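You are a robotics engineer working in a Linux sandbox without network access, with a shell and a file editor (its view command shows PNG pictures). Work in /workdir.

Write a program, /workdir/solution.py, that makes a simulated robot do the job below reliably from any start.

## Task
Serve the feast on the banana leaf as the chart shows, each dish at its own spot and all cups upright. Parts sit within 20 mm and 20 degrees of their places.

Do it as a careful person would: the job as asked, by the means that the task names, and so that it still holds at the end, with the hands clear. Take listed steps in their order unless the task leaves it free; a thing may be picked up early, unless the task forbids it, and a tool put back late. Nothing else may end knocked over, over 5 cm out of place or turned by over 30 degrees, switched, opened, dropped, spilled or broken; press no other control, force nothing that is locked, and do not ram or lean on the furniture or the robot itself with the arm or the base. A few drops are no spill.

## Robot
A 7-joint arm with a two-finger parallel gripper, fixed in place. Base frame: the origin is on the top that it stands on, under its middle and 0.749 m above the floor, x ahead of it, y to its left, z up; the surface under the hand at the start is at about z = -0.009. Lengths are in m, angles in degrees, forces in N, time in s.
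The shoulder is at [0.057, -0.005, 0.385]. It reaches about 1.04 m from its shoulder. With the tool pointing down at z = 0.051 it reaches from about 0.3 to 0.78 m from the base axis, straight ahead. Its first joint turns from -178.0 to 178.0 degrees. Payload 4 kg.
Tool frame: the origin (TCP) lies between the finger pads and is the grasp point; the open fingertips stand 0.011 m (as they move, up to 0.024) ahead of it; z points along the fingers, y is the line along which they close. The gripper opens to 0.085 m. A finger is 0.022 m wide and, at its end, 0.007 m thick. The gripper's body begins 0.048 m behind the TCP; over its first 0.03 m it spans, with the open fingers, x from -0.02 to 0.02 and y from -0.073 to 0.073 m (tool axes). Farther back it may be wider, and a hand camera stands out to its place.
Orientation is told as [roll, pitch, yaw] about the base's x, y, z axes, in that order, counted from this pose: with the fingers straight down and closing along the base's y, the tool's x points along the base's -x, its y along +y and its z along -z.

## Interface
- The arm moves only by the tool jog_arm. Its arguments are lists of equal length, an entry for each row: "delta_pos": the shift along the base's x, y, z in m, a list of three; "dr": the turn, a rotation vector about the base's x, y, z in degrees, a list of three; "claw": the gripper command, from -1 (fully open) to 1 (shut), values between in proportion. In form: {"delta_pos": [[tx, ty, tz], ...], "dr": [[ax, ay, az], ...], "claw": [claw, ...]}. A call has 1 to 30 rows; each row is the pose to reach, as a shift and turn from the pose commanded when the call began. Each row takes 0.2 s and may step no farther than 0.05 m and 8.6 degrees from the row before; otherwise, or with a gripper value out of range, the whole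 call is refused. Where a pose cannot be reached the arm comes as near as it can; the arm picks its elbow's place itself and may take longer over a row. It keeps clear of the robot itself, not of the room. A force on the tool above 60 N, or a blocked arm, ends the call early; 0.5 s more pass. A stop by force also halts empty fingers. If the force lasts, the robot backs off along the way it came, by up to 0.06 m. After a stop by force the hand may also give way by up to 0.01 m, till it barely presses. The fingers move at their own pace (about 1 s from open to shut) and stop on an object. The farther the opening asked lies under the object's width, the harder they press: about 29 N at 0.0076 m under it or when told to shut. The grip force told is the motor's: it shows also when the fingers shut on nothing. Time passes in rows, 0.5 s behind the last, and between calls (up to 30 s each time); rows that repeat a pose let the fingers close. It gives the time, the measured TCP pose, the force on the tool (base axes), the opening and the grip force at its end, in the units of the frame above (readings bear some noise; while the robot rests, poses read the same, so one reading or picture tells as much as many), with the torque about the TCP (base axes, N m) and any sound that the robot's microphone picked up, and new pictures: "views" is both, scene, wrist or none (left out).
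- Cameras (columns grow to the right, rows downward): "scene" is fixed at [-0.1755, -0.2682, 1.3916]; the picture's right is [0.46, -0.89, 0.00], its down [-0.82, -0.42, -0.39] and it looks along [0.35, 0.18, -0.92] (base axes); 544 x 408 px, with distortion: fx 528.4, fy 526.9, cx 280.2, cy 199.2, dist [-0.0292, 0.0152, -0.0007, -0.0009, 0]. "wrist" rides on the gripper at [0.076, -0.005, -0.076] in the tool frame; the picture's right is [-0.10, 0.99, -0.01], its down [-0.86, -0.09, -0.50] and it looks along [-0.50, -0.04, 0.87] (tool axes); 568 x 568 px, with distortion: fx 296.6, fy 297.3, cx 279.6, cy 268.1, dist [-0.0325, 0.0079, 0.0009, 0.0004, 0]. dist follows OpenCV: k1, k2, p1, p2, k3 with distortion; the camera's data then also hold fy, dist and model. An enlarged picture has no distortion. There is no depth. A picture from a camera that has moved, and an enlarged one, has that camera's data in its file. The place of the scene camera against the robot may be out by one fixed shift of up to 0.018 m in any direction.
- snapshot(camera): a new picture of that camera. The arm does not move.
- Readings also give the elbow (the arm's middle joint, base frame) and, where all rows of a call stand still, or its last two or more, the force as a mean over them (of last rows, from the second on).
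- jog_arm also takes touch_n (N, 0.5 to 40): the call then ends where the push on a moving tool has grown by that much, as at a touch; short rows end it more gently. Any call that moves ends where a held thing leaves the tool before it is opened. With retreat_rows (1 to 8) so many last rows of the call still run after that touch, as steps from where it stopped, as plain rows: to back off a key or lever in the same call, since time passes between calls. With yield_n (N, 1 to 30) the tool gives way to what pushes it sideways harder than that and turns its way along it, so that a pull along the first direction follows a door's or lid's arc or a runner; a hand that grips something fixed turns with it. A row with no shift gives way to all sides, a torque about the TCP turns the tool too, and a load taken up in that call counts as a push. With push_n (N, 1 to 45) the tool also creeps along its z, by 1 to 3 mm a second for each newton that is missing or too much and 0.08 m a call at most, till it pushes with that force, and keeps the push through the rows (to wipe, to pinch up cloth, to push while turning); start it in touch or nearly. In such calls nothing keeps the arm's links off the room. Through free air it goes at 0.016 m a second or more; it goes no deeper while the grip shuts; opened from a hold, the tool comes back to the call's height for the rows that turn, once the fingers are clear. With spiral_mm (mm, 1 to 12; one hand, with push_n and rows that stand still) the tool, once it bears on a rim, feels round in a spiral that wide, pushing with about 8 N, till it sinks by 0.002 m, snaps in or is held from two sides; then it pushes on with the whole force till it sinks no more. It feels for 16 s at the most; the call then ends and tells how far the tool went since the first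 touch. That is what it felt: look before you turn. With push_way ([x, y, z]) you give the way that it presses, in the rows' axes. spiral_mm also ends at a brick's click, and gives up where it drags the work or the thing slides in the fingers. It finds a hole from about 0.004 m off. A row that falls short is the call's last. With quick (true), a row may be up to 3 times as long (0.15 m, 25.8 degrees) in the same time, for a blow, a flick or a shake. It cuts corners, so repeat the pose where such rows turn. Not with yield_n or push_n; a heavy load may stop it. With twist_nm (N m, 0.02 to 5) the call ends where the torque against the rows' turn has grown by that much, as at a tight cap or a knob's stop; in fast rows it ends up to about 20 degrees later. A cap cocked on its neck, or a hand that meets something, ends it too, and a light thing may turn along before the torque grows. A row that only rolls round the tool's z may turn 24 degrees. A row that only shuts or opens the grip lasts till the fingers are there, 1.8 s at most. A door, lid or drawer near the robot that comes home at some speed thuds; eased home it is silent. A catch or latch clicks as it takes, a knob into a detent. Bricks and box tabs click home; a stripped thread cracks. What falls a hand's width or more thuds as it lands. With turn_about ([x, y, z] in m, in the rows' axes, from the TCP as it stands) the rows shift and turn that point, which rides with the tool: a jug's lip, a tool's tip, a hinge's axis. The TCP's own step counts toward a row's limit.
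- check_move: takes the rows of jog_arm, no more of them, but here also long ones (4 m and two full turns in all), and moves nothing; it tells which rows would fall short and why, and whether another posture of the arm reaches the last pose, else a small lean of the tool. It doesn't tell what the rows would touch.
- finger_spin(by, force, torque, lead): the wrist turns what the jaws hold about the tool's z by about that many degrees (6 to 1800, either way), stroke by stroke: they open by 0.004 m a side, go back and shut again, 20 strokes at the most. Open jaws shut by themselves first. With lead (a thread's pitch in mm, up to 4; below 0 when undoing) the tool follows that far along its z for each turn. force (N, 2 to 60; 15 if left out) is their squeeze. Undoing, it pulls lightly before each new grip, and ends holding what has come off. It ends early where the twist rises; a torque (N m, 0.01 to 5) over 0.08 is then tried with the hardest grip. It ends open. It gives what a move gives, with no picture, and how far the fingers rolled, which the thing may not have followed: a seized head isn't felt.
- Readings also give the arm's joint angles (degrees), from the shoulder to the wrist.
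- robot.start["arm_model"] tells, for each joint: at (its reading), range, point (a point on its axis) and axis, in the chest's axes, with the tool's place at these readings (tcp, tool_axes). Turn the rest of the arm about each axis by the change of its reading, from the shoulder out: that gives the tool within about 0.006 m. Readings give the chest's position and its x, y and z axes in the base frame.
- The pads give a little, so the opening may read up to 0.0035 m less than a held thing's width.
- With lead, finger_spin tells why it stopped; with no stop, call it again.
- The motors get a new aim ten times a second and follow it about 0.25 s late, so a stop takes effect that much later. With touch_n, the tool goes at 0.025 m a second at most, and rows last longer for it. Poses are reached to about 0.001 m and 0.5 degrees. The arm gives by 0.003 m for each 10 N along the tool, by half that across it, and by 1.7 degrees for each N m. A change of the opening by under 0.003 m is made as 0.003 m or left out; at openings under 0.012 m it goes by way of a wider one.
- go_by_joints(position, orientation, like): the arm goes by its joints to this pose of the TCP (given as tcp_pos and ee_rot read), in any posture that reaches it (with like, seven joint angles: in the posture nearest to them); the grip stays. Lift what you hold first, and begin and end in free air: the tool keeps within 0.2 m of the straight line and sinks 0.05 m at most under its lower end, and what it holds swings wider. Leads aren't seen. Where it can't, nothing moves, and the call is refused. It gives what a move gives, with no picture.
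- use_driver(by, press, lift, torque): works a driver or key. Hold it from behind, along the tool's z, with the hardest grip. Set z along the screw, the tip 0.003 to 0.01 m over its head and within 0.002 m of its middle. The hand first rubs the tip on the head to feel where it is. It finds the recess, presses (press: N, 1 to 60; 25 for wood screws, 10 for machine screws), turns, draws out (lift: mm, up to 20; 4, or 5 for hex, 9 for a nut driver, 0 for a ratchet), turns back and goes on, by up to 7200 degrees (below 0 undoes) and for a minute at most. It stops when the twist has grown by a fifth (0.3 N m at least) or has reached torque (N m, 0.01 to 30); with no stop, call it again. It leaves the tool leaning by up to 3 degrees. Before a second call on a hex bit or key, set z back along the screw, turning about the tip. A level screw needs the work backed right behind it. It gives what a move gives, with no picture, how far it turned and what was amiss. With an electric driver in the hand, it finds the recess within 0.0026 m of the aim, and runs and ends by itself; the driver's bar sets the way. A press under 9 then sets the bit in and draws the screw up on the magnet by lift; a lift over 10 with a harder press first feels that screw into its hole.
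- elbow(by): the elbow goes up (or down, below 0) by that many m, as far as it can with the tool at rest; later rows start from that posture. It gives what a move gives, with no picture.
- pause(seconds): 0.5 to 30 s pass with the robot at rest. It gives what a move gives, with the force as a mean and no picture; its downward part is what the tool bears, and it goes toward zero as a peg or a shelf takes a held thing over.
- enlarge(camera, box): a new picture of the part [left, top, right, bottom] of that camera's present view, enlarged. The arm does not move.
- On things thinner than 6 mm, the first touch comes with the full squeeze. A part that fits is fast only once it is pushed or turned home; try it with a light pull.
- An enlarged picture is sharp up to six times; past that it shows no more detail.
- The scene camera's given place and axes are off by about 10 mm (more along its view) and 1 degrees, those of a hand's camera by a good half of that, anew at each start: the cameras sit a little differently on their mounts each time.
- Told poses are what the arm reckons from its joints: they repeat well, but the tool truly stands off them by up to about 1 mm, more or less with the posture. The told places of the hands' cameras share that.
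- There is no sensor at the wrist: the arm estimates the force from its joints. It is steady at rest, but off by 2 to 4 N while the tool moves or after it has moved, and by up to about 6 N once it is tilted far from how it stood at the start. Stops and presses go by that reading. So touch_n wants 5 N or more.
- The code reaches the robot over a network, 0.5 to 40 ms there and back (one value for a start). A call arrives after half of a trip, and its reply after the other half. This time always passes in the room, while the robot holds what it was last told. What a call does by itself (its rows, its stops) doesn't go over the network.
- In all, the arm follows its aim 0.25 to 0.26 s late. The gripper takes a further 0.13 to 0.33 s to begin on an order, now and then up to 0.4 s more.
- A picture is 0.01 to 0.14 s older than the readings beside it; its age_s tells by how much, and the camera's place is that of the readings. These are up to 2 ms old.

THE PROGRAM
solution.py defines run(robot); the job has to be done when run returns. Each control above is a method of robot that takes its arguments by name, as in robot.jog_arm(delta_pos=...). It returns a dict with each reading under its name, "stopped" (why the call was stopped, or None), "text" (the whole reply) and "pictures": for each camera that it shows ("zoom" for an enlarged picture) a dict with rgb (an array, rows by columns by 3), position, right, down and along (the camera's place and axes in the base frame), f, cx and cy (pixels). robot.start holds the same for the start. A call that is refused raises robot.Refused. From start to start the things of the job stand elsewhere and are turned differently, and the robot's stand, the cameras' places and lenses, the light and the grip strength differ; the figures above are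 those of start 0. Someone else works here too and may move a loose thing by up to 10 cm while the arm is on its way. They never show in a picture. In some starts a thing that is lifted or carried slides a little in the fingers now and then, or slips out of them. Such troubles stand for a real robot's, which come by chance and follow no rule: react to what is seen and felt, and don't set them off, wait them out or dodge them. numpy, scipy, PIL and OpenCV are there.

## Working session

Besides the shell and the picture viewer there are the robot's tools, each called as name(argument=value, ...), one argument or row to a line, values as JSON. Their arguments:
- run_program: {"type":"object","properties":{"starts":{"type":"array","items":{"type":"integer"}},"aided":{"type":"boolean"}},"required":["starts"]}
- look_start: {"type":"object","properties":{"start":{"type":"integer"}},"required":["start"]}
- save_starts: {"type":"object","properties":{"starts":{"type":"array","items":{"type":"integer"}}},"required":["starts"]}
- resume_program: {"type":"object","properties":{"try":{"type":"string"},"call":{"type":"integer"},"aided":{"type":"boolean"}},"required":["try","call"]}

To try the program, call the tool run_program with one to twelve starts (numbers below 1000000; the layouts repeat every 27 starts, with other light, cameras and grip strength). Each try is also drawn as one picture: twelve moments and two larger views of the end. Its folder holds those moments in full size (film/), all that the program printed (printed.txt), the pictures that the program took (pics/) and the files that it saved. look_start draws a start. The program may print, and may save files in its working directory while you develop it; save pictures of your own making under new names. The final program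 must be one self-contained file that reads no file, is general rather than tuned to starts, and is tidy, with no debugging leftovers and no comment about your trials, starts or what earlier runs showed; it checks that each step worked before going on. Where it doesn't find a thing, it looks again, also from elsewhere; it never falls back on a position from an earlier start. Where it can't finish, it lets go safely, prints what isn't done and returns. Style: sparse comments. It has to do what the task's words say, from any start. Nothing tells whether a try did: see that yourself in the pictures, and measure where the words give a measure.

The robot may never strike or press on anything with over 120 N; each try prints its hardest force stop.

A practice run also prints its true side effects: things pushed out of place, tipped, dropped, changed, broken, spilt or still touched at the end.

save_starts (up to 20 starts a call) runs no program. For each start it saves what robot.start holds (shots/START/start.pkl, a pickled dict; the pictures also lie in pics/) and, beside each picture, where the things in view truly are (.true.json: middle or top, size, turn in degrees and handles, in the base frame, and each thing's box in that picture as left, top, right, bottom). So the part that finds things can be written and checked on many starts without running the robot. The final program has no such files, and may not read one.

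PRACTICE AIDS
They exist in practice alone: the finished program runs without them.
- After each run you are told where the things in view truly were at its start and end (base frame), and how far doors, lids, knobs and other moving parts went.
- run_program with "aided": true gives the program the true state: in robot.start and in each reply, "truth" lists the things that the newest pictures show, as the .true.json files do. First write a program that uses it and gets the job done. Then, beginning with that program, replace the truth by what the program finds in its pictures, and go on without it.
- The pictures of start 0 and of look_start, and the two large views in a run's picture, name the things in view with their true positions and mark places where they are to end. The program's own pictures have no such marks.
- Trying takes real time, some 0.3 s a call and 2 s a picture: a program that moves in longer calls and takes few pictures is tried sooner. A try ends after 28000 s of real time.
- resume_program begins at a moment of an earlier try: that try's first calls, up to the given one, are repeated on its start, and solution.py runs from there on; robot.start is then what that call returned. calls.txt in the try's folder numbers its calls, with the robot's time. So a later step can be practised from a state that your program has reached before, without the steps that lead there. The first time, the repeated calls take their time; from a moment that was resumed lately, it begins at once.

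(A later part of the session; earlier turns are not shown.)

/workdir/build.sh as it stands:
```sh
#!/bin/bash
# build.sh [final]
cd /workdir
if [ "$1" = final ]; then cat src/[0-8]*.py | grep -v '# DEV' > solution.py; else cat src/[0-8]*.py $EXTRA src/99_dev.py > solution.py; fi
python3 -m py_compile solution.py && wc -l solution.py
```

```bash
cd /workdir && cat src/65_plan.py src/99_dev.py
```

```text
# ---------------------------------------------------------------- planning a dish's way

TILTS = np.radians((0, 15, -15, 30, -30, 45, -45, -55, -65, 70, 90, -90, 110, -110, 125, -125, 140, -140))
PICK_PLAY, PLACE_PLAY, TIGHT_PLAY = 0.012, 0.007, 0.005
STRIDE, LANES = 0.018, 0.012 * np.arange(-11, 12)


def hold_on(shape, tilts):
    """The tool's poses against a carrier: a frame that looks down through the middle of the dish."""
    waist = shape.half[2] * (0.65 if shape.form == 'dome' else 1)
    slope = np.clip(abs(tilts), 1e-6, 1)
    depth = waist - 0.0035
    inset = np.clip((depth - 0.005 * np.cos(slope)) / np.sin(slope), 0.004, 0.011)
    bite = np.minimum((depth - inset * np.sin(slope)) / np.cos(slope), 0.01)
    contact = np.c_[np.sign(tilts) * (0.011 - inset), 0 * bite, tip_ahead(shape.width) - bite]
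    return pose((shape.half[2] - waist) * Z, about(Y, -tilts)) @ pose(-contact)


def dish_gap(frames, points, bodies):
    """How near the points that ride with each frame come to the bodies."""
    placed = apply(frames.astype(np.float32), points.astype(np.float32))
    gaps = np.ones(placed.shape[:-1], np.float32)
    low = placed[..., 2] < max((pos(frame)[2] + shape.half[2] for shape, frame in bodies), default=0) + 0.02
    near = placed[low]
    for shape, frame in bodies if len(near) else ():
        if norm(pos(frame) - np.clip(pos(frame), near.min(0), near.max(0))) < shape.radius + 0.03:
            gaps[low] = np.minimum(gaps[low], shape.distance(frame.astype(np.float32), near))
    return gaps.min(-1)


class Station:
    """The grips by which the hand can come to a dish in a given pose, and leave with it."""

    def __init__(self, pilot, shape, frame, play):
        self.shape, self.frame = shape, frame
        self.opening = min(shape.width + play * (1 + shape.is_cup * is_lying(frame)), FULL_OPEN)
        self.hand = hand_points(self.opening, 0.005)
        self.hull = hand_points(self.opening, 0.012)
        self.load = shape.points[::1 if shape.is_cup else 5] @ DOWN
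        step = min(shape.period, np.pi) or np.pi / 12
        self.spin, self.tilt = np.array(list(product(np.arange(0, 6.28, step), TILTS))).T
        self.carrier = frame @ pose(0 * Z, about(Z, self.spin) @ DOWN)
        self.tool = self.carrier @ hold_on(shape, self.tilt)
        slope = np.arccos(np.clip(-self.tool[:, 2, 2], -1, 1))
        self.cost = np.where(slope < shape.flattest, 0.5 * slope + 1.2 * slope ** 2, np.inf)
        self.cost += 4 * is_lying(frame) * abs(self.tool[:, 2, 1])
        self.mind_ground(pilot.room)
        self.up = np.tile(Z, (len(slope), 1))
        self.rise = pilot.room.level + TALLEST + 0.02 - apply(self.tool, self.hull)[..., 2].min(1)
        self.mind_room(pilot)
        self.mind_arm(pilot)

    @property
    def usable(self):
        return np.flatnonzero(np.isfinite(self.cost))

    def hover(self, k):
        return shifted(self.tool[k], self.up[k] * self.rise[k, None])

    def lane(self, k):
        """Poses of the tool and of the carrier on the way up."""
        lift = np.array([0, 0.12, 0.28, 0.5, 0.75, 1])[:, None] * (self.up[k] * self.rise[k, None])[:, None]
        return shifted(self.tool[k, None], lift), shifted(self.carrier[k, None], lift)

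    def mind_ground(self, room):
        """Take the dish higher up where the board is in the fingers' way."""
        k = self.usable
        lifts = np.arange(0, min(self.shape.half[2] + (-0.002 if self.shape.is_soft else 0.003), 0.011), 0.0015)
        points, slack = apply(self.tool[k], self.hand), 0.05 * np.minimum(self.hand[:, 2], 0)
        low = (points[..., 2] < room.level + 0.02).any(0) | (slack == 0)
        gaps = np.array([(room.ground_clearance(points[:, low] + lift * Z) + slack[low]).min(1) for lift in lifts])
        costs = tightness(gaps, 0.0025, 0.001) + 150 * lifts[:, None]
        if self.frame[2, 2] > (0.6 if self.shape.form == 'cube' else -0.9):
            costs[1:, self.tilt[k] != 0] = np.inf
        self.cost[k] += costs.min(0)
        self.tool[k] = shifted(self.tool[k], lifts[costs.argmin(0), None] * Z)
        self.hold = np.linalg.inv(self.carrier) @ self.tool

    def mind_room(self, pilot):
        """Choose how steeply each grip leaves: from under the robot's plate it has to back out."""
        k = self.usable
        lean = self.tool[k, :3, 2] / self.tool[k, 2:3, 2] - Z
        slants, costs = np.array([0, 1, 2]), []
        for slant in slants:
            self.up[k] = Z + slant * lean
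            tools, carriers = self.lane(k)
            hand, load = apply(tools, self.hull), apply(carriers, self.load)
            gaps = pilot.fixed_gap(hand), body_clearance(load[:, 1:]), pilot.room.clearance(load[:, 2:])
            costs.append(tightness(np.min([gap.min((1, 2)) for gap in gaps], 0), 0.016, 0.003) + 0.2 * slant)
        self.up[k] = Z + slants[np.argmin(costs, 0), None] * lean
        self.cost[k] += np.min(costs, 0)

    def mind_arm(self, pilot):
        self.cost[~within_reach(self.tool)] = np.inf
        k = self.usable
        if len(k):
            postures, real = pilot.arm.kinematics.postures(self.hover(k))
            effort = np.full(real.shape, np.inf)
            ways = self.lane(k)[0][np.nonzero(real)[0]][:, [5, 3, 0]]
            effort[real] = pilot.arm.kinematics.rehearse(postures[real], ways, pilot.room)[0]
            self.cost[k] += effort.min(1)

    def gaps(self, bodies, k):
        """How near the hand comes to the bodies with these grips, or the dish on a slanting way."""
        gaps = dish_gap(self.tool[k], self.hand, bodies)
        slanting = norm(self.up[k, :2]) > 0.01
        if slanting.any():
            tools, carriers = self.lane(k[slanting])
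            load = dish_gap(carriers, self.load, bodies)
            gaps[slanting] = np.minimum(dish_gap(tools, self.hand, bodies),
                                        load + np.maximum(0, 0.006 - load[:, :1])).min(1)
        return gaps

    def costs(self, bodies):
        costs, k = self.cost.copy(), self.usable
        costs[k] += narrowness(self.gaps(bodies, k))
        return costs


def narrowness(gaps):
    return tightness(gaps, 0.006, 0.001) + 0.1 * tightness(gaps, 0.02, 0)


class Spots:
    """The stations at the dishes' places on the leaf, and how served dishes hinder them."""

    def __init__(self, pilot, dishes):
        self.dishes, self.leaf = dishes, pilot.room.leaf
        self.stations = {dish: Station(pilot, dish.shape, dish.goal, PLACE_PLAY) for dish in dishes}
        self.costs = [np.array([station.costs([(other.shape, other.goal)] * (other is not dish)) for other in dishes])
                      for dish, station in self.stations.items()]

    def hardship(self, served):
        """The cost of the hardest spot, if the dishes other than these follow in the best order."""
        present = np.ones(len(self.dishes), bool)
        left = {k for k, dish in enumerate(self.dishes) if dish not in served}
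        worst = 0.0
        while left:
            cost, last = min((self.costs[k][present].max(0).min(), k) for k in left)
            worst = max(worst, cost)
            left.remove(last)
            present[last] = False
        return worst


@dataclass
class Route:
    """One way to take a dish from one station to another: a grip at each, and the way between."""
    source: Station
    take: int
    target: Station
    give: int
    way: np.ndarray

    @property
    def end(self):
        return self.target.carrier[self.give] @ self.source.hold[self.take]


def pairings(source, target, bodies):
    """Pairs of grips that hold the dish alike, with their costs: good ones first, but varied."""
    costs = source.costs(bodies)[:, None] + target.costs(bodies)
    costs += 0.08 * abs(to_polar(source.carrier)[:, 5:] - to_polar(target.carrier)[:, 5])
    costs[source.tilt[:, None] != target.tilt] = np.inf
    if source.shape.form == 'spindle':
        costs[source.spin[:, None] != target.spin] = np.inf
    rank, pairs = costs.copy(), []
    while len(pairs) < 60 and np.isfinite(rank).any():
        i, j = np.unravel_index(rank.argmin(), rank.shape)
        pairs.append((i, j, costs[i, j]))
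        rank[i] += 0.15
        rank[:, j] += 0.15
        rank[i, j] = np.inf
    return pairs


def thread(costs):
    """The cheapest lane for each row of a table of costs, starting and ending in the middle one."""
    swerve = abs(LANES[:, None] - LANES)
    length = np.where(swerve < 1.5 * STRIDE, STRIDE + 0.4 * swerve ** 2 / STRIDE, np.inf)
    track, choices = [len(LANES) // 2], []
    total = np.where(LANES == 0, 0, np.inf)
    for row in costs[:0:-1]:
        options = total + length * row
        total = options.min(1)
        choices.append(options.argmin(1))
    for choice in choices[::-1]:
        track.append(choice[track[-1]])
    return np.arange(len(track)), track


def carry(pilot, source, i, target, j, bodies, caution):
    """The cost and the way from over one station to over the other: low, and round the dishes rather than over."""
    room, best = pilot.room, (np.inf, None)
    lead = pose(0 * Z, rot(source.hold[i])) if is_lying(source.frame) else np.eye(4)
    # A cup that slides down must leave the fingers before it can scrape along and catch the leaf's edge.
    lowest = source.shape.half[2] + 0.014 if source.shape.is_cup else 0.02
    for height in (lowest, 0.05, 0.075, 0.13):
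        if best[0] < 10 * height:
            break
        first, last = (shifted(end.carrier[k], end.up[k] * (room.level + height - pos(end.frame)[2]
                                                            + end.shape.under(rot(end.frame))))
                       for end, k in ((source, i), (target, j)))
        direct = joined(first[None], arc(first @ lead, last @ lead, STRIDE) @ lead.T)
        carriers = shifted(direct[:, None], np.outer(LANES, unit(np.cross(Z, pos(last) - pos(first)))))
        tools = carriers @ source.hold[i]
        points = np.concatenate([apply(tools, source.hull), apply(carriers, source.load)], -2, dtype=np.float32)
        fixed = pilot.fixed_gap(points).min(-1)
        loose = np.min([dish_gap(tools, source.hull, bodies), dish_gap(carriers, source.load, bodies),
                        points[..., 2].min(-1) - room.level], 0)
        costs = (crowding(fixed, fixed[:, len(LANES) // 2], 0.025) + tightness(loose, 0.016, 0.008)
                 + np.where(within_reach(tools), 0, np.inf))
        beside = np.min([shape.distance(frame, pos(at_height(carriers, pos(frame)[2]))) for shape, frame in bodies], 0)
        risk = (np.clip(0.5 + (source.shape.radius - beside) / 0.02, 0, 1)
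                + np.clip(room.off_board(pos(carriers)) / 0.06 + 0.3, 0, 1))
        track = thread(1 + 10 * np.minimum(costs, 1000) + caution * risk)
        cost = 10 * height + costs[track].max() + 0.005 * caution * risk[track].sum()
        best = min(best, (cost, tools[track]), key=lambda option: option[0])
    return best


def set_out(pilot, source, target, bodies):
    """Plan the whole way of a dish and bring the hand over it; give the route, or None."""
    pairs = pairings(source, target, bodies)
    for batch, caution in ((pairs[:6], 8), (pairs[:24], 0), (pairs[24:], 0)):
        routes, costs, tails = [], [], []
        for i, j, cost in batch:
            effort, way = carry(pilot, source, i, target, j, bodies, caution)
            route = Route(source, i, target, j, way)
            if np.isfinite(effort) and dish_gap(route.end, target.hand, bodies) > 0.001:
                routes.append(route)
                costs.append(cost + effort)
                tails.append(joined(line(source.hover(i), source.tool[i]), line(source.tool[i], way[0]), way,
                                    line(way[-1], target.tool[j]), line(target.tool[j], target.hover(j))))
        if routes:
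            steps = np.arange(max(map(len, tails)))
            chosen = pilot.travel(source.hover([route.take for route in routes]), np.array(costs),
                                  np.array([tail.take(steps, 0, mode='clip') for tail in tails]), source.opening)
            if chosen is not None:
                note('route', round(costs[chosen], 2), 'best', round(pairs[0][2], 2), 'tilt', round(np.degrees(source.tilt[routes[chosen].take])), 'z', pos(routes[chosen].way)[:, 2].max().round(3), 'gaps', source.gaps(bodies, np.array([routes[chosen].take])), target.gaps(bodies, np.array([routes[chosen].give])))  # DEV
                return routes[chosen]
    return None




_run = run
LIMIT = 1400
PEEK = False
class Enough(BaseException): pass
def run(robot):
    import pickle, time
    log = [('start', {}, robot.start)]
    class Spy:
        start, Refused = robot.start, robot.Refused
        def __getattr__(self, name):
            def call(**kw):
                if len(log) > LIMIT: raise Enough()
                try:
                    r = getattr(robot, name)(**kw)
                except robot.Refused as e:
                    log.append((name, kw, {'refused': str(e)})); raise
                log.append((name, kw, r))
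                return r
            return call
    import builtins
    out = open('dev.txt', 'w')
    t0 = time.time()
    def note(*a):
        out.write('[%d %.0fs] ' % (len(log) - 1, time.time() - t0) + ' '.join(map(str, a)) + '\n'); out.flush()
    globals()['note'] = note
    def keep(scout, name='first'):
        room = scout.room
        pickle.dump(dict(call=len(log) - 1, cal=scout.arm.calibration.values, white=scout.finder.white, chart=vars(room.chart),
                         room={k: v for k, v in vars(room).items() if k != 'chart'},
                         dishes=[(d.name, d.goal, d.frame, d.lost) for d in scout.dishes]), open(name + '.pkl', 'wb'))
    globals()['keep'] = keep
    np.set_printoptions(precision=4, suppress=True, linewidth=200)
    try:
        _run(Spy())
    except Enough:
        print('DEV call limit')
    finally:
        note('end cpu', time.process_time())
        for _, _, r in log:
            for p in r.get('pictures', {}).values():
                p.pop('rgb', None)
        pickle.dump(log, open('log.pkl', 'wb'))
```

```bash
cd /workdir && ./build.sh && cp -r src tmp/src_059
```

```text
2193 solution.py
```

resume_program(
  try="053_start857",
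  call=364,
  aided=true,
)

```text
start 857: the program ran to its end; ended at 1255 s after 118 calls; force stops 0; side effects: none; picture: runs/059_start857/film.png
truly, at the start (base frame, m): thoran cup middle [0.224, 0.432, 0.024], turned 170.0 degrees; curd relish cup middle [0.115, 0.418, 0.024], turned 0.0 degrees; beetroot relish cup middle [0.638, 0.14, 0.024], turned 58.0 degrees; avial cup middle [0.569, -0.126, 0.024], turned -108.0 degrees; fried bean cup middle [0.393, -0.066, 0.024], turned 97.0 degrees; pumpkin curry cup middle [0.1, 0.327, 0.024], turned -119.0 degrees; ginger pickle cup middle [0.678, 0.024, 0.021], turned 67.0 degrees; mango pickle cup middle [0.128, 0.528, 0.021], turned -11.0 degrees; lime pickle cup middle [0.501, -0.06, 0.021], turned 48.0 degrees; jaggery payasam tumbler middle [0.164, 0.293, 0.038], turned -79.0 degrees; milk payasam tumbler middle [0.627, -0.179, 0.024], turned 148.0 degrees; red rice mound middle [-0.112, 0.268, 0.021], turned -163.0 degrees; red rice mound middle [0.349, 0.226, 0.029], turned 58.0 degrees; small pappadam middle [0.485, -0.214, 0.018], turned -16.0 degrees; rice fritter middle [0.034, 0.254, 0.023], turned -68.0 degrees; jaggery banana chunk middle [-0.073, 0.375, 0.018], turned -93.0 degrees
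truly, at the end (base frame, m): thoran cup middle [0.455, 0.178, 0.025], turned 140.0 degrees; curd relish cup middle [0.363, 0.259, 0.025], turned -43.0 degrees; beetroot relish cup middle [0.409, 0.218, 0.025], turned 76.0 degrees; avial cup middle [0.503, 0.136, 0.025], turned -72.0 degrees; fried bean cup middle [0.415, 0.131, 0.025], turned 75.0 degrees; pumpkin curry cup middle [0.461, 0.089, 0.025], turned 156.0 degrees; ginger pickle cup middle [0.267, 0.317, 0.023], turned 128.0 degrees; mango pickle cup middle [0.318, 0.297, 0.023], turned -46.0 degrees; lime pickle cup middle [0.283, 0.256, 0.023], turned 117.0 degrees; jaggery payasam tumbler middle [0.393, 0.012, 0.038], turned -140.0 degrees; milk payasam tumbler middle [0.348, 0.051, 0.038], turned 72.0 degrees; red rice mound middle [0.26, 0.159, 0.029], turned 86.0 degrees; red rice mound middle [0.309, 0.117, 0.029], turned 46.0 degrees; small pappadam middle [0.2, 0.189, 0.02], turned 56.0 degrees; rice fritter middle [0.341, 0.188, 0.025], turned -112.0 degrees; jaggery banana chunk middle [0.214, 0.311, 0.02], turned -129.0 degrees
The feast is served.
```

```bash
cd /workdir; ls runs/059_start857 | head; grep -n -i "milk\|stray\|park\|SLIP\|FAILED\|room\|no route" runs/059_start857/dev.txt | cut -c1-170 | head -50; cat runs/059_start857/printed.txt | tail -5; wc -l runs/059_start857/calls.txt
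```

```text
calls.txt
dev.txt
end.pkl
film
film.png
first.pkl
log.pkl
pics
printed.txt
solution.py
19:[43 103s] chart misfit 0.31072992347025163 pumpkin (np.float64(0.23679715376845833), 'curd', 'milk payasam') 0.001432998788152999
37:[43 189s] stray milk payasam [ 0.659  -0.373   0.0174] [-0.84 -0.54 -0.01] 0.71
42:[53 263s] found milk payasam [ 0.657  -0.3726  0.0192] 0.84 0.25 [-0.82 -0.58 -0.01]
43:[53 263s] stray milk payasam [0.3025 0.3701 0.0393] [0.72 0.31 0.62] -0.95
44:[53 263s] stray milk payasam [0.2935 0.3888 0.0394] [0.55 0.17 0.82] -0.96
45:[53 269s] --- serve milk payasam 0 [ 0.657  -0.3726  0.0192]
46:[53 270s] no route milk payasam
47:[53 270s] --- park? milk payasam False
48:[53 270s] no route milk payasam
53:[59 305s] held milk payasam 0.0525 -4.0 -0.5 44.2
56:[65 319s] recover milk payasam 0.27
59:[70 332s] recover milk payasam 0.4
63:[78 393s] stray milk payasam [ 0.521  -0.1565  0.0287] [-0.83 -0.56  0.01] 0.81
68:[86 466s] found milk payasam [ 0.5203 -0.1566  0.0317] 0.83 0.23 [-0.82 -0.57 -0.02]
69:[86 466s] stray milk payasam [0.4353 0.0409 0.0294] [ 0.75 -0.64 -0.14] -0.78
70:[86 466s] stray milk payasam [ 0.5506 -0.1878  0.0342] [-0.8  -0.6  -0.01] 0.21
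71:[86 466s] --- serve milk payasam 3 [ 0.5203 -0.1566  0.0317]
76:[93 500s] held milk payasam 0.0439 -4.0 -1.5 24.8
95:[113 572s] found milk payasam [0.3492 0.0505 0.0373] 0.91 0.39 [-0.01  0.04  1.  ]
The feast is served.
482 runs/059_start857/calls.txt
```

View /workdir/runs/059_start857/film.png

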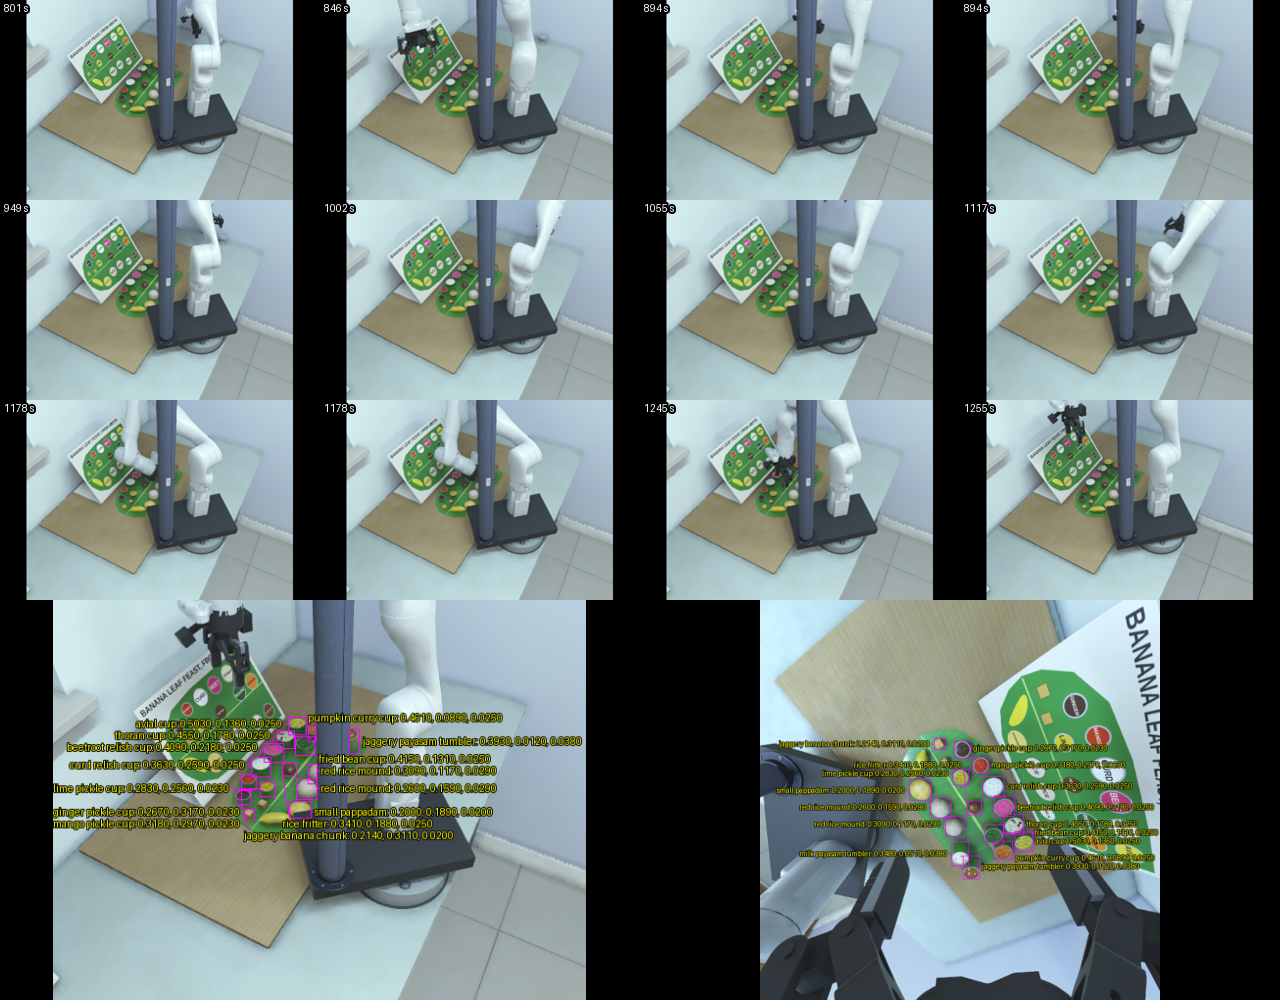

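```bash
cd /workdir && ./build.sh final && awk 'length>120' solution.py | head; grep -n "note(\|keep(\|DEV\|PEEK\|open(\|pickle" solution.py | head; python3 -m pyflakes solution.py 2>&1 | head; grep -n "#" solution.py | grep -v "# -----" | cut -c1-170; cp solution.py tmp/final_060.py; rm -rf tmp/src_060; cp -r src tmp/src_060
```

```text
2124 solution.py
python3.13: No module named pyflakes
13:PIVOT = np.array([0.06, 0.0, 0.0])  # foot of the arm's first axis
14:POST = np.array([-0.057, 0.17, 0.0])  # foot of the scene camera's post
15:PLATE, PLATE_HALF = np.array([0.015, 0.0425, 0.085]), np.array([0.106, 0.173, 0.017])  # the arm's mounting plate
16:DOWN = np.diag([1.0, -1.0, -1.0])  # fingers down, camera toward +x
20:TALLEST = 0.06  # no dish stands higher over the leaf
21:FREE_LEFT, FREE_RIGHT, FREE_BEHIND = 0.66, 0.635, 0.17  # how far from the chart the arm may go
675:# Form; the grip force that holds it, in N; its size for a leaf of usual length, in mm.
681:# Name, shape, and the tones of the icon and of the food, against white paper.
701:# The two pale curries differ most in that one has red and green bits in it.
714:        self.flattest = 0.9 if form == 'cube' else 1.15  # how far from plumb the fingers may come to it
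854:    garnish: float = 0.0  # from -1 (plain) to 1
1646:    # A cup that slides down must leave the fingers before it can scrape along and catch the leaf's edge.
1732:        near, far = np.radians(50), 0.3 * abs(angle) - np.radians(50)  # the work is likelier on the hand's side
1869:        self.load = None  # the dish between the fingers, with its pose against the tool
```

```bash
cd /workdir && cat src/30_room.py
```

```text
# ---------------------------------------------------------------- chart, leaf and board

class Sheet:
    """A grid of points in the x-y plane of a frame, on which pictures are laid."""

    def __init__(self, frame, low, high, step):
        self.frame, self.low, self.step = frame, np.array(low), step
        x, y = np.meshgrid(np.arange(low[0], high[0], step), np.arange(low[1], high[1], step))
        self.points = apply(frame, np.stack([x, y, 0 * x], -1))

    def local(self, cells):
        flat = self.low + self.step * np.asarray(cells, float)
        return np.concatenate([flat, 0 * flat[..., :1]], -1)

    def vote(self, views, test):
        """Where most of the views that see a point pass the test on its tone."""
        total = 0
        for view in views:
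            tone, seen = view.sample(self.points)
            total = total + np.where(test(tone), 1, -1) * seen
        return total > 0

    def blend(self, views):
        """One picture of the sheet, mostly from the views that show each point sharpest."""
        total, weights = 0, 1e-12
        for view in views:
            tone, seen = view.sample(self.points)
            sight = view.eye - self.points
            weight = (seen * np.maximum(sight @ self.frame[:3, 2], 0) / dot(sight, sight))[..., None] ** 6
            total, weights = total + weight * tone, weights + weight
        return (total / weights).astype(np.float32)


def blobs(mask):
    found = cv2.findContours(mask.astype(np.uint8), cv2.RETR_EXTERNAL, cv2.CHAIN_APPROX_NONE)[0]
    return sorted(found, key=cv2.contourArea, reverse=True)


def solid(mask, close, trim):
    """The blobs of a mask once gaps are closed, holes filled and thin parts cut off."""
    mask = cv2.morphologyEx(mask.astype(np.uint8), cv2.MORPH_CLOSE, disc(close))
    return blobs(cv2.morphologyEx(cv2.fillPoly(mask, blobs(mask), 1), cv2.MORPH_OPEN, disc(trim)))


def filled(blob, like):
    return cv2.fillPoly(np.zeros(like.shape[:2], np.uint8), [blob], 1)


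def round_hull(flat, count, carried):
    """Evenly spaced points round the hull of flat points: what they carry, and outward normals."""
    order = cv2.convexHull(flat.astype(np.float32), returnPoints=False)[:, 0]
    order = np.r_[order, order[0]]
    sides = np.diff(flat[order], axis=0)
    run = np.r_[0, np.cumsum(norm(sides))]
    stations = np.linspace(0, run[-1], 2 * count + 1)
    values = np.stack([np.interp(stations, run, column) for column in np.c_[flat, carried][order].T], -1)
    along = unit(np.diff(values[::2, :2], axis=0))
    return values[1::2, 2:], along[:, ::-1] * (1, -1)


def chart_plane(points):
    """A frame on the leaning plane that holds most points: x to the right, y up the slope."""
    points = points[(points[:, 2] > 0.04) & (points[:, 2] < 0.35)]
    if len(points) < 15:
        raise Trouble('the chart is not in sight')
    a, b, c = points[np.random.default_rng(0).integers(len(points), size=(3, 400))]
    normals = unit(np.cross(b - a, c - a))
    near = abs(dot(points - a[:, None], normals[:, None])) < 0.005
    leaning = (abs(normals[:, 2]) < 0.9) & (abs(normals[:, 2]) > 0.1)
    points = points[near[np.argmax(near.sum(1) * leaning)]]
    if len(points) < 15:
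        raise Trouble('the chart is not in sight')
    middle = points.mean(0)
    normal = np.linalg.svd(points - middle, full_matrices=False)[2][2]
    normal *= np.sign(normal[2])
    right = unit(np.cross(Z, normal))
    up = np.cross(normal, right)
    return pose(middle - up * middle[2] / up[2], np.c_[right, up, normal])


class Chart:
    """Where the chart stands, and what is drawn on it."""

    def __init__(self, views, points):
        self.frame = chart_plane(points)
        sheet = Sheet(self.frame, (-0.4, 0.015), (0.4, 0.36), 0.002)
        green = solid(sheet.vote(views, is_green), 3, 3)
        if not green or cv2.contourArea(green[0]) * sheet.step ** 2 < 0.02:
            raise Trouble('the chart is not in sight')
        drawn = sheet.local(green[0][:, 0])
        self.low, self.high = drawn.min(0), drawn.max(0)
        self.middle = apply(self.frame, (self.low + self.high) / 2)[0]
        self.right = self.frame[:3, 0]
        self.back = np.cross(Z, self.right)

    def aside(self, points):
        return (points - self.middle) @ self.right

    def behind_foot(self, points):
        return (points - pos(self.frame)) @ self.back

    def clearance(self, points):
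        half = max((self.high[0] - self.low[0]) / 2, 0.17) + 0.011
        return outside((points - pos(self.frame)) @ self.frame[:3, 2],
                       abs(self.aside(points)) - half, points[..., 2] - 0.285)

    def leaf_guess(self, views):
        """The middle and length of the green patch that lies before the chart."""
        sheet = Sheet(pose(0.007 * Z), (-0.3, -0.9), (1.0, 0.9), 0.003)
        green = solid(sheet.vote(views, is_green) & (self.behind_foot(sheet.points) < 0), 3, 10)
        if not green or cv2.contourArea(green[0]) * sheet.step ** 2 < 0.03:
            raise Trouble('the leaf is not in sight')
        axes = np.c_[self.right, self.back, Z]
        patch = apply(sheet.frame, sheet.local(green[0][:, 0])) @ axes
        return axes @ (patch.min(0) + patch.max(0)) / 2, np.ptp(patch[:, 0])

    def read(self, views):
        """The paper's tone, the drawn leaf's outline and the icons, scaled to a leaf of usual length."""
        sheet = Sheet(self.frame, self.low - 0.01, self.high + 0.01, 0.0008)
        tone = sheet.blend(views)
        hull = cv2.convexHull(solid(is_green(tone), 6, 3)[0])
        leaf = filled(hull, tone)
        white = np.median(tone[cv2.dilate(leaf, disc(3)) == 0], 0)
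        tone -= white
        middle = (hull.min(0) + hull.max(0)) / 2
        step = LEAF_LENGTH / np.ptp(hull[..., 0])
        green = greenness(tone)
        marks = (green < 0.6 * np.median(green[leaf > 0])) * cv2.erode(leaf, disc(4))
        marks = cv2.fillPoly(marks, blobs(marks), 1)
        midrib = cv2.morphologyEx(marks, cv2.MORPH_OPEN, np.ones((1, 101), np.uint8))
        masks = [filled(blob, tone) for blob in solid(marks - midrib, 0, 4)]
        icons = [Icon(mask, tone, middle, step) for mask in masks if cv2.erode(mask, disc(5)).sum() > 4]
        return white, (hull[:, 0] - middle) * step, icons


class Icon:
    """A dish as the chart draws it: its place, size and colour, and how long its label is."""

    def __init__(self, mask, tone, origin, step):
        cells, tones = (np.argwhere(mask)[:, ::-1] - origin) * step, tone[mask > 0]
        core = cv2.erode(mask, disc(5))[mask > 0] > 0
        crisp = greenness(tones) <= np.percentile(greenness(tones), 70)
        self.frame = pose(np.r_[cells.mean(0), 0], about(Z, pointing(cells[crisp])))
        self.radius, self.slimness = step * np.sqrt(len(cells) / np.pi), slimness(cells)
        self.tone = np.median(tones[core], 0)
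        ink = abs((tones - self.tone).mean(1)) * (norm(cells - cells.mean(0)) < 0.75 * self.radius)
        self.letters = slimness(cells[ink >= 0.5 * np.percentile(ink, 98)])


def slimness(cells):
    return np.sqrt(np.linalg.cond(np.cov(cells.T) + 1e-8 * np.eye(2)))


def pointing(cells):
    """The way of a long patch that has its bulge on the right, or of a square patch's sides."""
    spots = (cells - cells.mean(0)) @ (1, 1j)
    stretch = np.mean(spots ** 2)
    if abs(stretch) < 0.4 * np.mean(abs(spots) ** 2):
        return np.angle(-np.mean(spots ** 4)) / 4
    angle = np.angle(stretch) / 2
    spots = spots * np.exp(-1j * angle)
    return angle + np.pi * (np.mean(spots.real ** 2 * spots.imag) < 0)


def leaf_edge(outline):
    """Points round the outline with their outward normals, in three dimensions."""
    return [np.pad(part, ((0, 0), (0, 1))) for part in round_hull(outline, 120, outline)]


def fit_leaf(views, outline, middle, angle, scale):
    """Lay the drawn outline on the real leaf's edge; give the leaf's frame and scale."""
    def placed(x):
        return x[:3] + x[4] * points @ about(Z, x[3]).T

    def misfit(x):
        edge = eyes + rays * ((x[2] - eyes[:, 2]) / rays[:, 2])[:, None]
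        return dot(edge - placed(x)[which], outward[which]) / 0.001

    points, normals = leaf_edge(outline)
    x = np.r_[middle, angle, scale]
    for reach in (0.03, 0.015, 0.008, 0.006):
        outward, offsets, found = normals @ about(Z, x[3]).T, np.linspace(-reach, reach, 41), []
        probes = placed(x)[:, None] + offsets[:, None] * outward[:, None]
        for view in views:
            tone, seen = view.sample(probes)
            green = greenness(tone)
            drop = green[:, :-6] - green[:, 6:]
            found += [(k, view.eye, probes[k, drop[k].argmax() + 3] - view.eye)
                      for k in np.flatnonzero(seen.all(1) & (green[:, 0] > 0.1) & (drop.max(1) > 0.1))]
        if len(found) < 60:
            raise Trouble('the edge of the leaf is not in sight')
        which, eyes, rays = map(np.array, zip(*found))
        x = least_squares(misfit, x, loss='cauchy', f_scale=reach / 0.006).x
    return pose(x[:3], about(Z, x[3])), x[4]


class Room:
    """The chart, the board and the leaf, as far as they are known."""

    def __init__(self):
        self.chart = self.leaf = None
        self.level = 0.02

    def measure(self, views, outline):
        """Find the leaf, and the board's edges where the wood's warm colour ends."""
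        middle, length = self.chart.leaf_guess(views)
        self.leaf, self.scale = fit_leaf(views, outline, middle, bearing(self.chart.right), length / LEAF_LENGTH)
        self.level = pos(self.leaf)[2]
        self.outline = (outline * self.scale).astype(np.float32)
        self.board, self.edges = self.leaf, []
        for angle, first, span in ((np.pi, 0.25, 0.13), (0, 0.25, 0.13), (-np.pi / 2, 0.14, 0.4)):
            sheet = Sheet(self.board @ pose(-LEAF_THICK * Z, about(Z, angle)),
                          (first, -span), (first + 0.3, span), 0.002)
            warmth = np.median(sheet.blend(views) @ (1, 0, -1), 0)
            self.edges.append(first + sheet.step * (np.argmax(warmth[:-2] - warmth[2:]) + 1))

    def doubts_leaf(self, view):
        """Tell whether the view lacks much of the leaf's edge where it should show it."""
        points, normals = leaf_edge(self.outline)
        probes = apply(self.leaf, np.vstack([points - 0.01 * normals, points + 0.01 * normals])).reshape(2, -1, 3)
        (inner, outer), seen = view.sample(probes)
        seen = seen.all(0) & ~self.hides(view.eye, probes[1]) & (unit(view.eye - probes[1])[:, 2] > 0.5)
        lacking = seen & (greenness(inner) - greenness(outer) < 0.07)
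        note('leaf edge', lacking.sum(), seen.sum())  # DEV
        return lacking.sum() > 5 + 0.35 * seen.sum()

    def find_leaf(self, views):
        """Where the leaf lies now: its outline is laid on the most green, and then on the edge."""
        corner, options = self.outline.min(0), []
        for angle in bearing(self.leaf[:3, 0]) + np.radians(np.arange(-60, 61, 4)):
            sheet = Sheet(pose(pos(self.leaf), about(Z, angle)), (-0.45, -0.33), (0.45, 0.33), 0.006)
            green = np.maximum(greenness(sheet.blend(views)), 0) * (self.chart.behind_foot(sheet.points) < 0)
            cells = ((self.outline - corner) / sheet.step).round().astype(np.int32)
            pattern = cv2.fillPoly(np.zeros(cells.max(0)[::-1] + 1, np.float32), [cells], 1)
            _, merit, _, cell = cv2.minMaxLoc(cv2.matchTemplate(green, pattern, cv2.TM_CCORR))
            options.append((merit, angle, apply(sheet.frame, sheet.local(cell - corner / sheet.step))[0]))
        _, angle, middle = max(options)
        return at_height(fit_leaf(views, self.outline, middle, angle, 1.0)[0], self.level)

    def is_leaf_at(self, frame):
        edge = leaf_edge(self.outline)[0]
        return norm(apply(frame, edge) - apply(self.leaf, edge)).max() < 0.006

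    def on_leaf(self, points):
        return (points - pos(self.leaf)) @ rot(self.leaf)

    def off_board(self, points):
        """How far the points lie out beyond the board's edge."""
        u, v, _ = np.moveaxis((points - pos(self.board)) @ rot(self.board), -1, 0)
        left, right, near = self.edges
        return outside(-u - left, u - right, -v - near)

    def ground(self, point):
        if cv2.pointPolygonTest(self.outline, self.on_leaf(point)[:2].tolist(), False) > 0:
            return self.level
        return self.level - LEAF_THICK - BOARD_THICK * (self.off_board(point) > 0)

    def ground_clearance(self, points):
        u, v, over = np.moveaxis(self.on_leaf(points), -1, 0)
        length, width = abs(self.outline).max(0)
        return np.min([outside(over, abs(u) - length, abs(v) - width),
                       outside(over + LEAF_THICK, self.off_board(points) - 0.003),
                       over + LEAF_THICK + BOARD_THICK], 0)

    def clearance(self, points, slack=0.0):
        """Distance to the chart and to the walls round it, if those stand farther out by the slack."""
        if not self.chart:
            return points[..., 2] - 0.1
        aside, behind = self.chart.aside(points), self.chart.behind_foot(points)
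        walls = np.min([FREE_LEFT + aside, FREE_RIGHT - aside, FREE_BEHIND - behind], 0)
        return np.minimum(self.chart.clearance(points), walls + slack)

    def stray(self, points):
        """The vectors by which the points lie out beyond the ends of the work."""
        if not self.chart:
            return 0 * points
        aside = self.chart.aside(points)[..., None]
        return (aside - np.clip(aside, -0.52, 0.52)) * self.chart.right

    def hides(self, eye, points):
        ray = points + np.linspace(0, 0.9, 25)[:, None, None] ** 1.5 * (eye - points)
        return np.minimum(self.chart.clearance(ray), body_clearance(ray)).min(0) < 0
```

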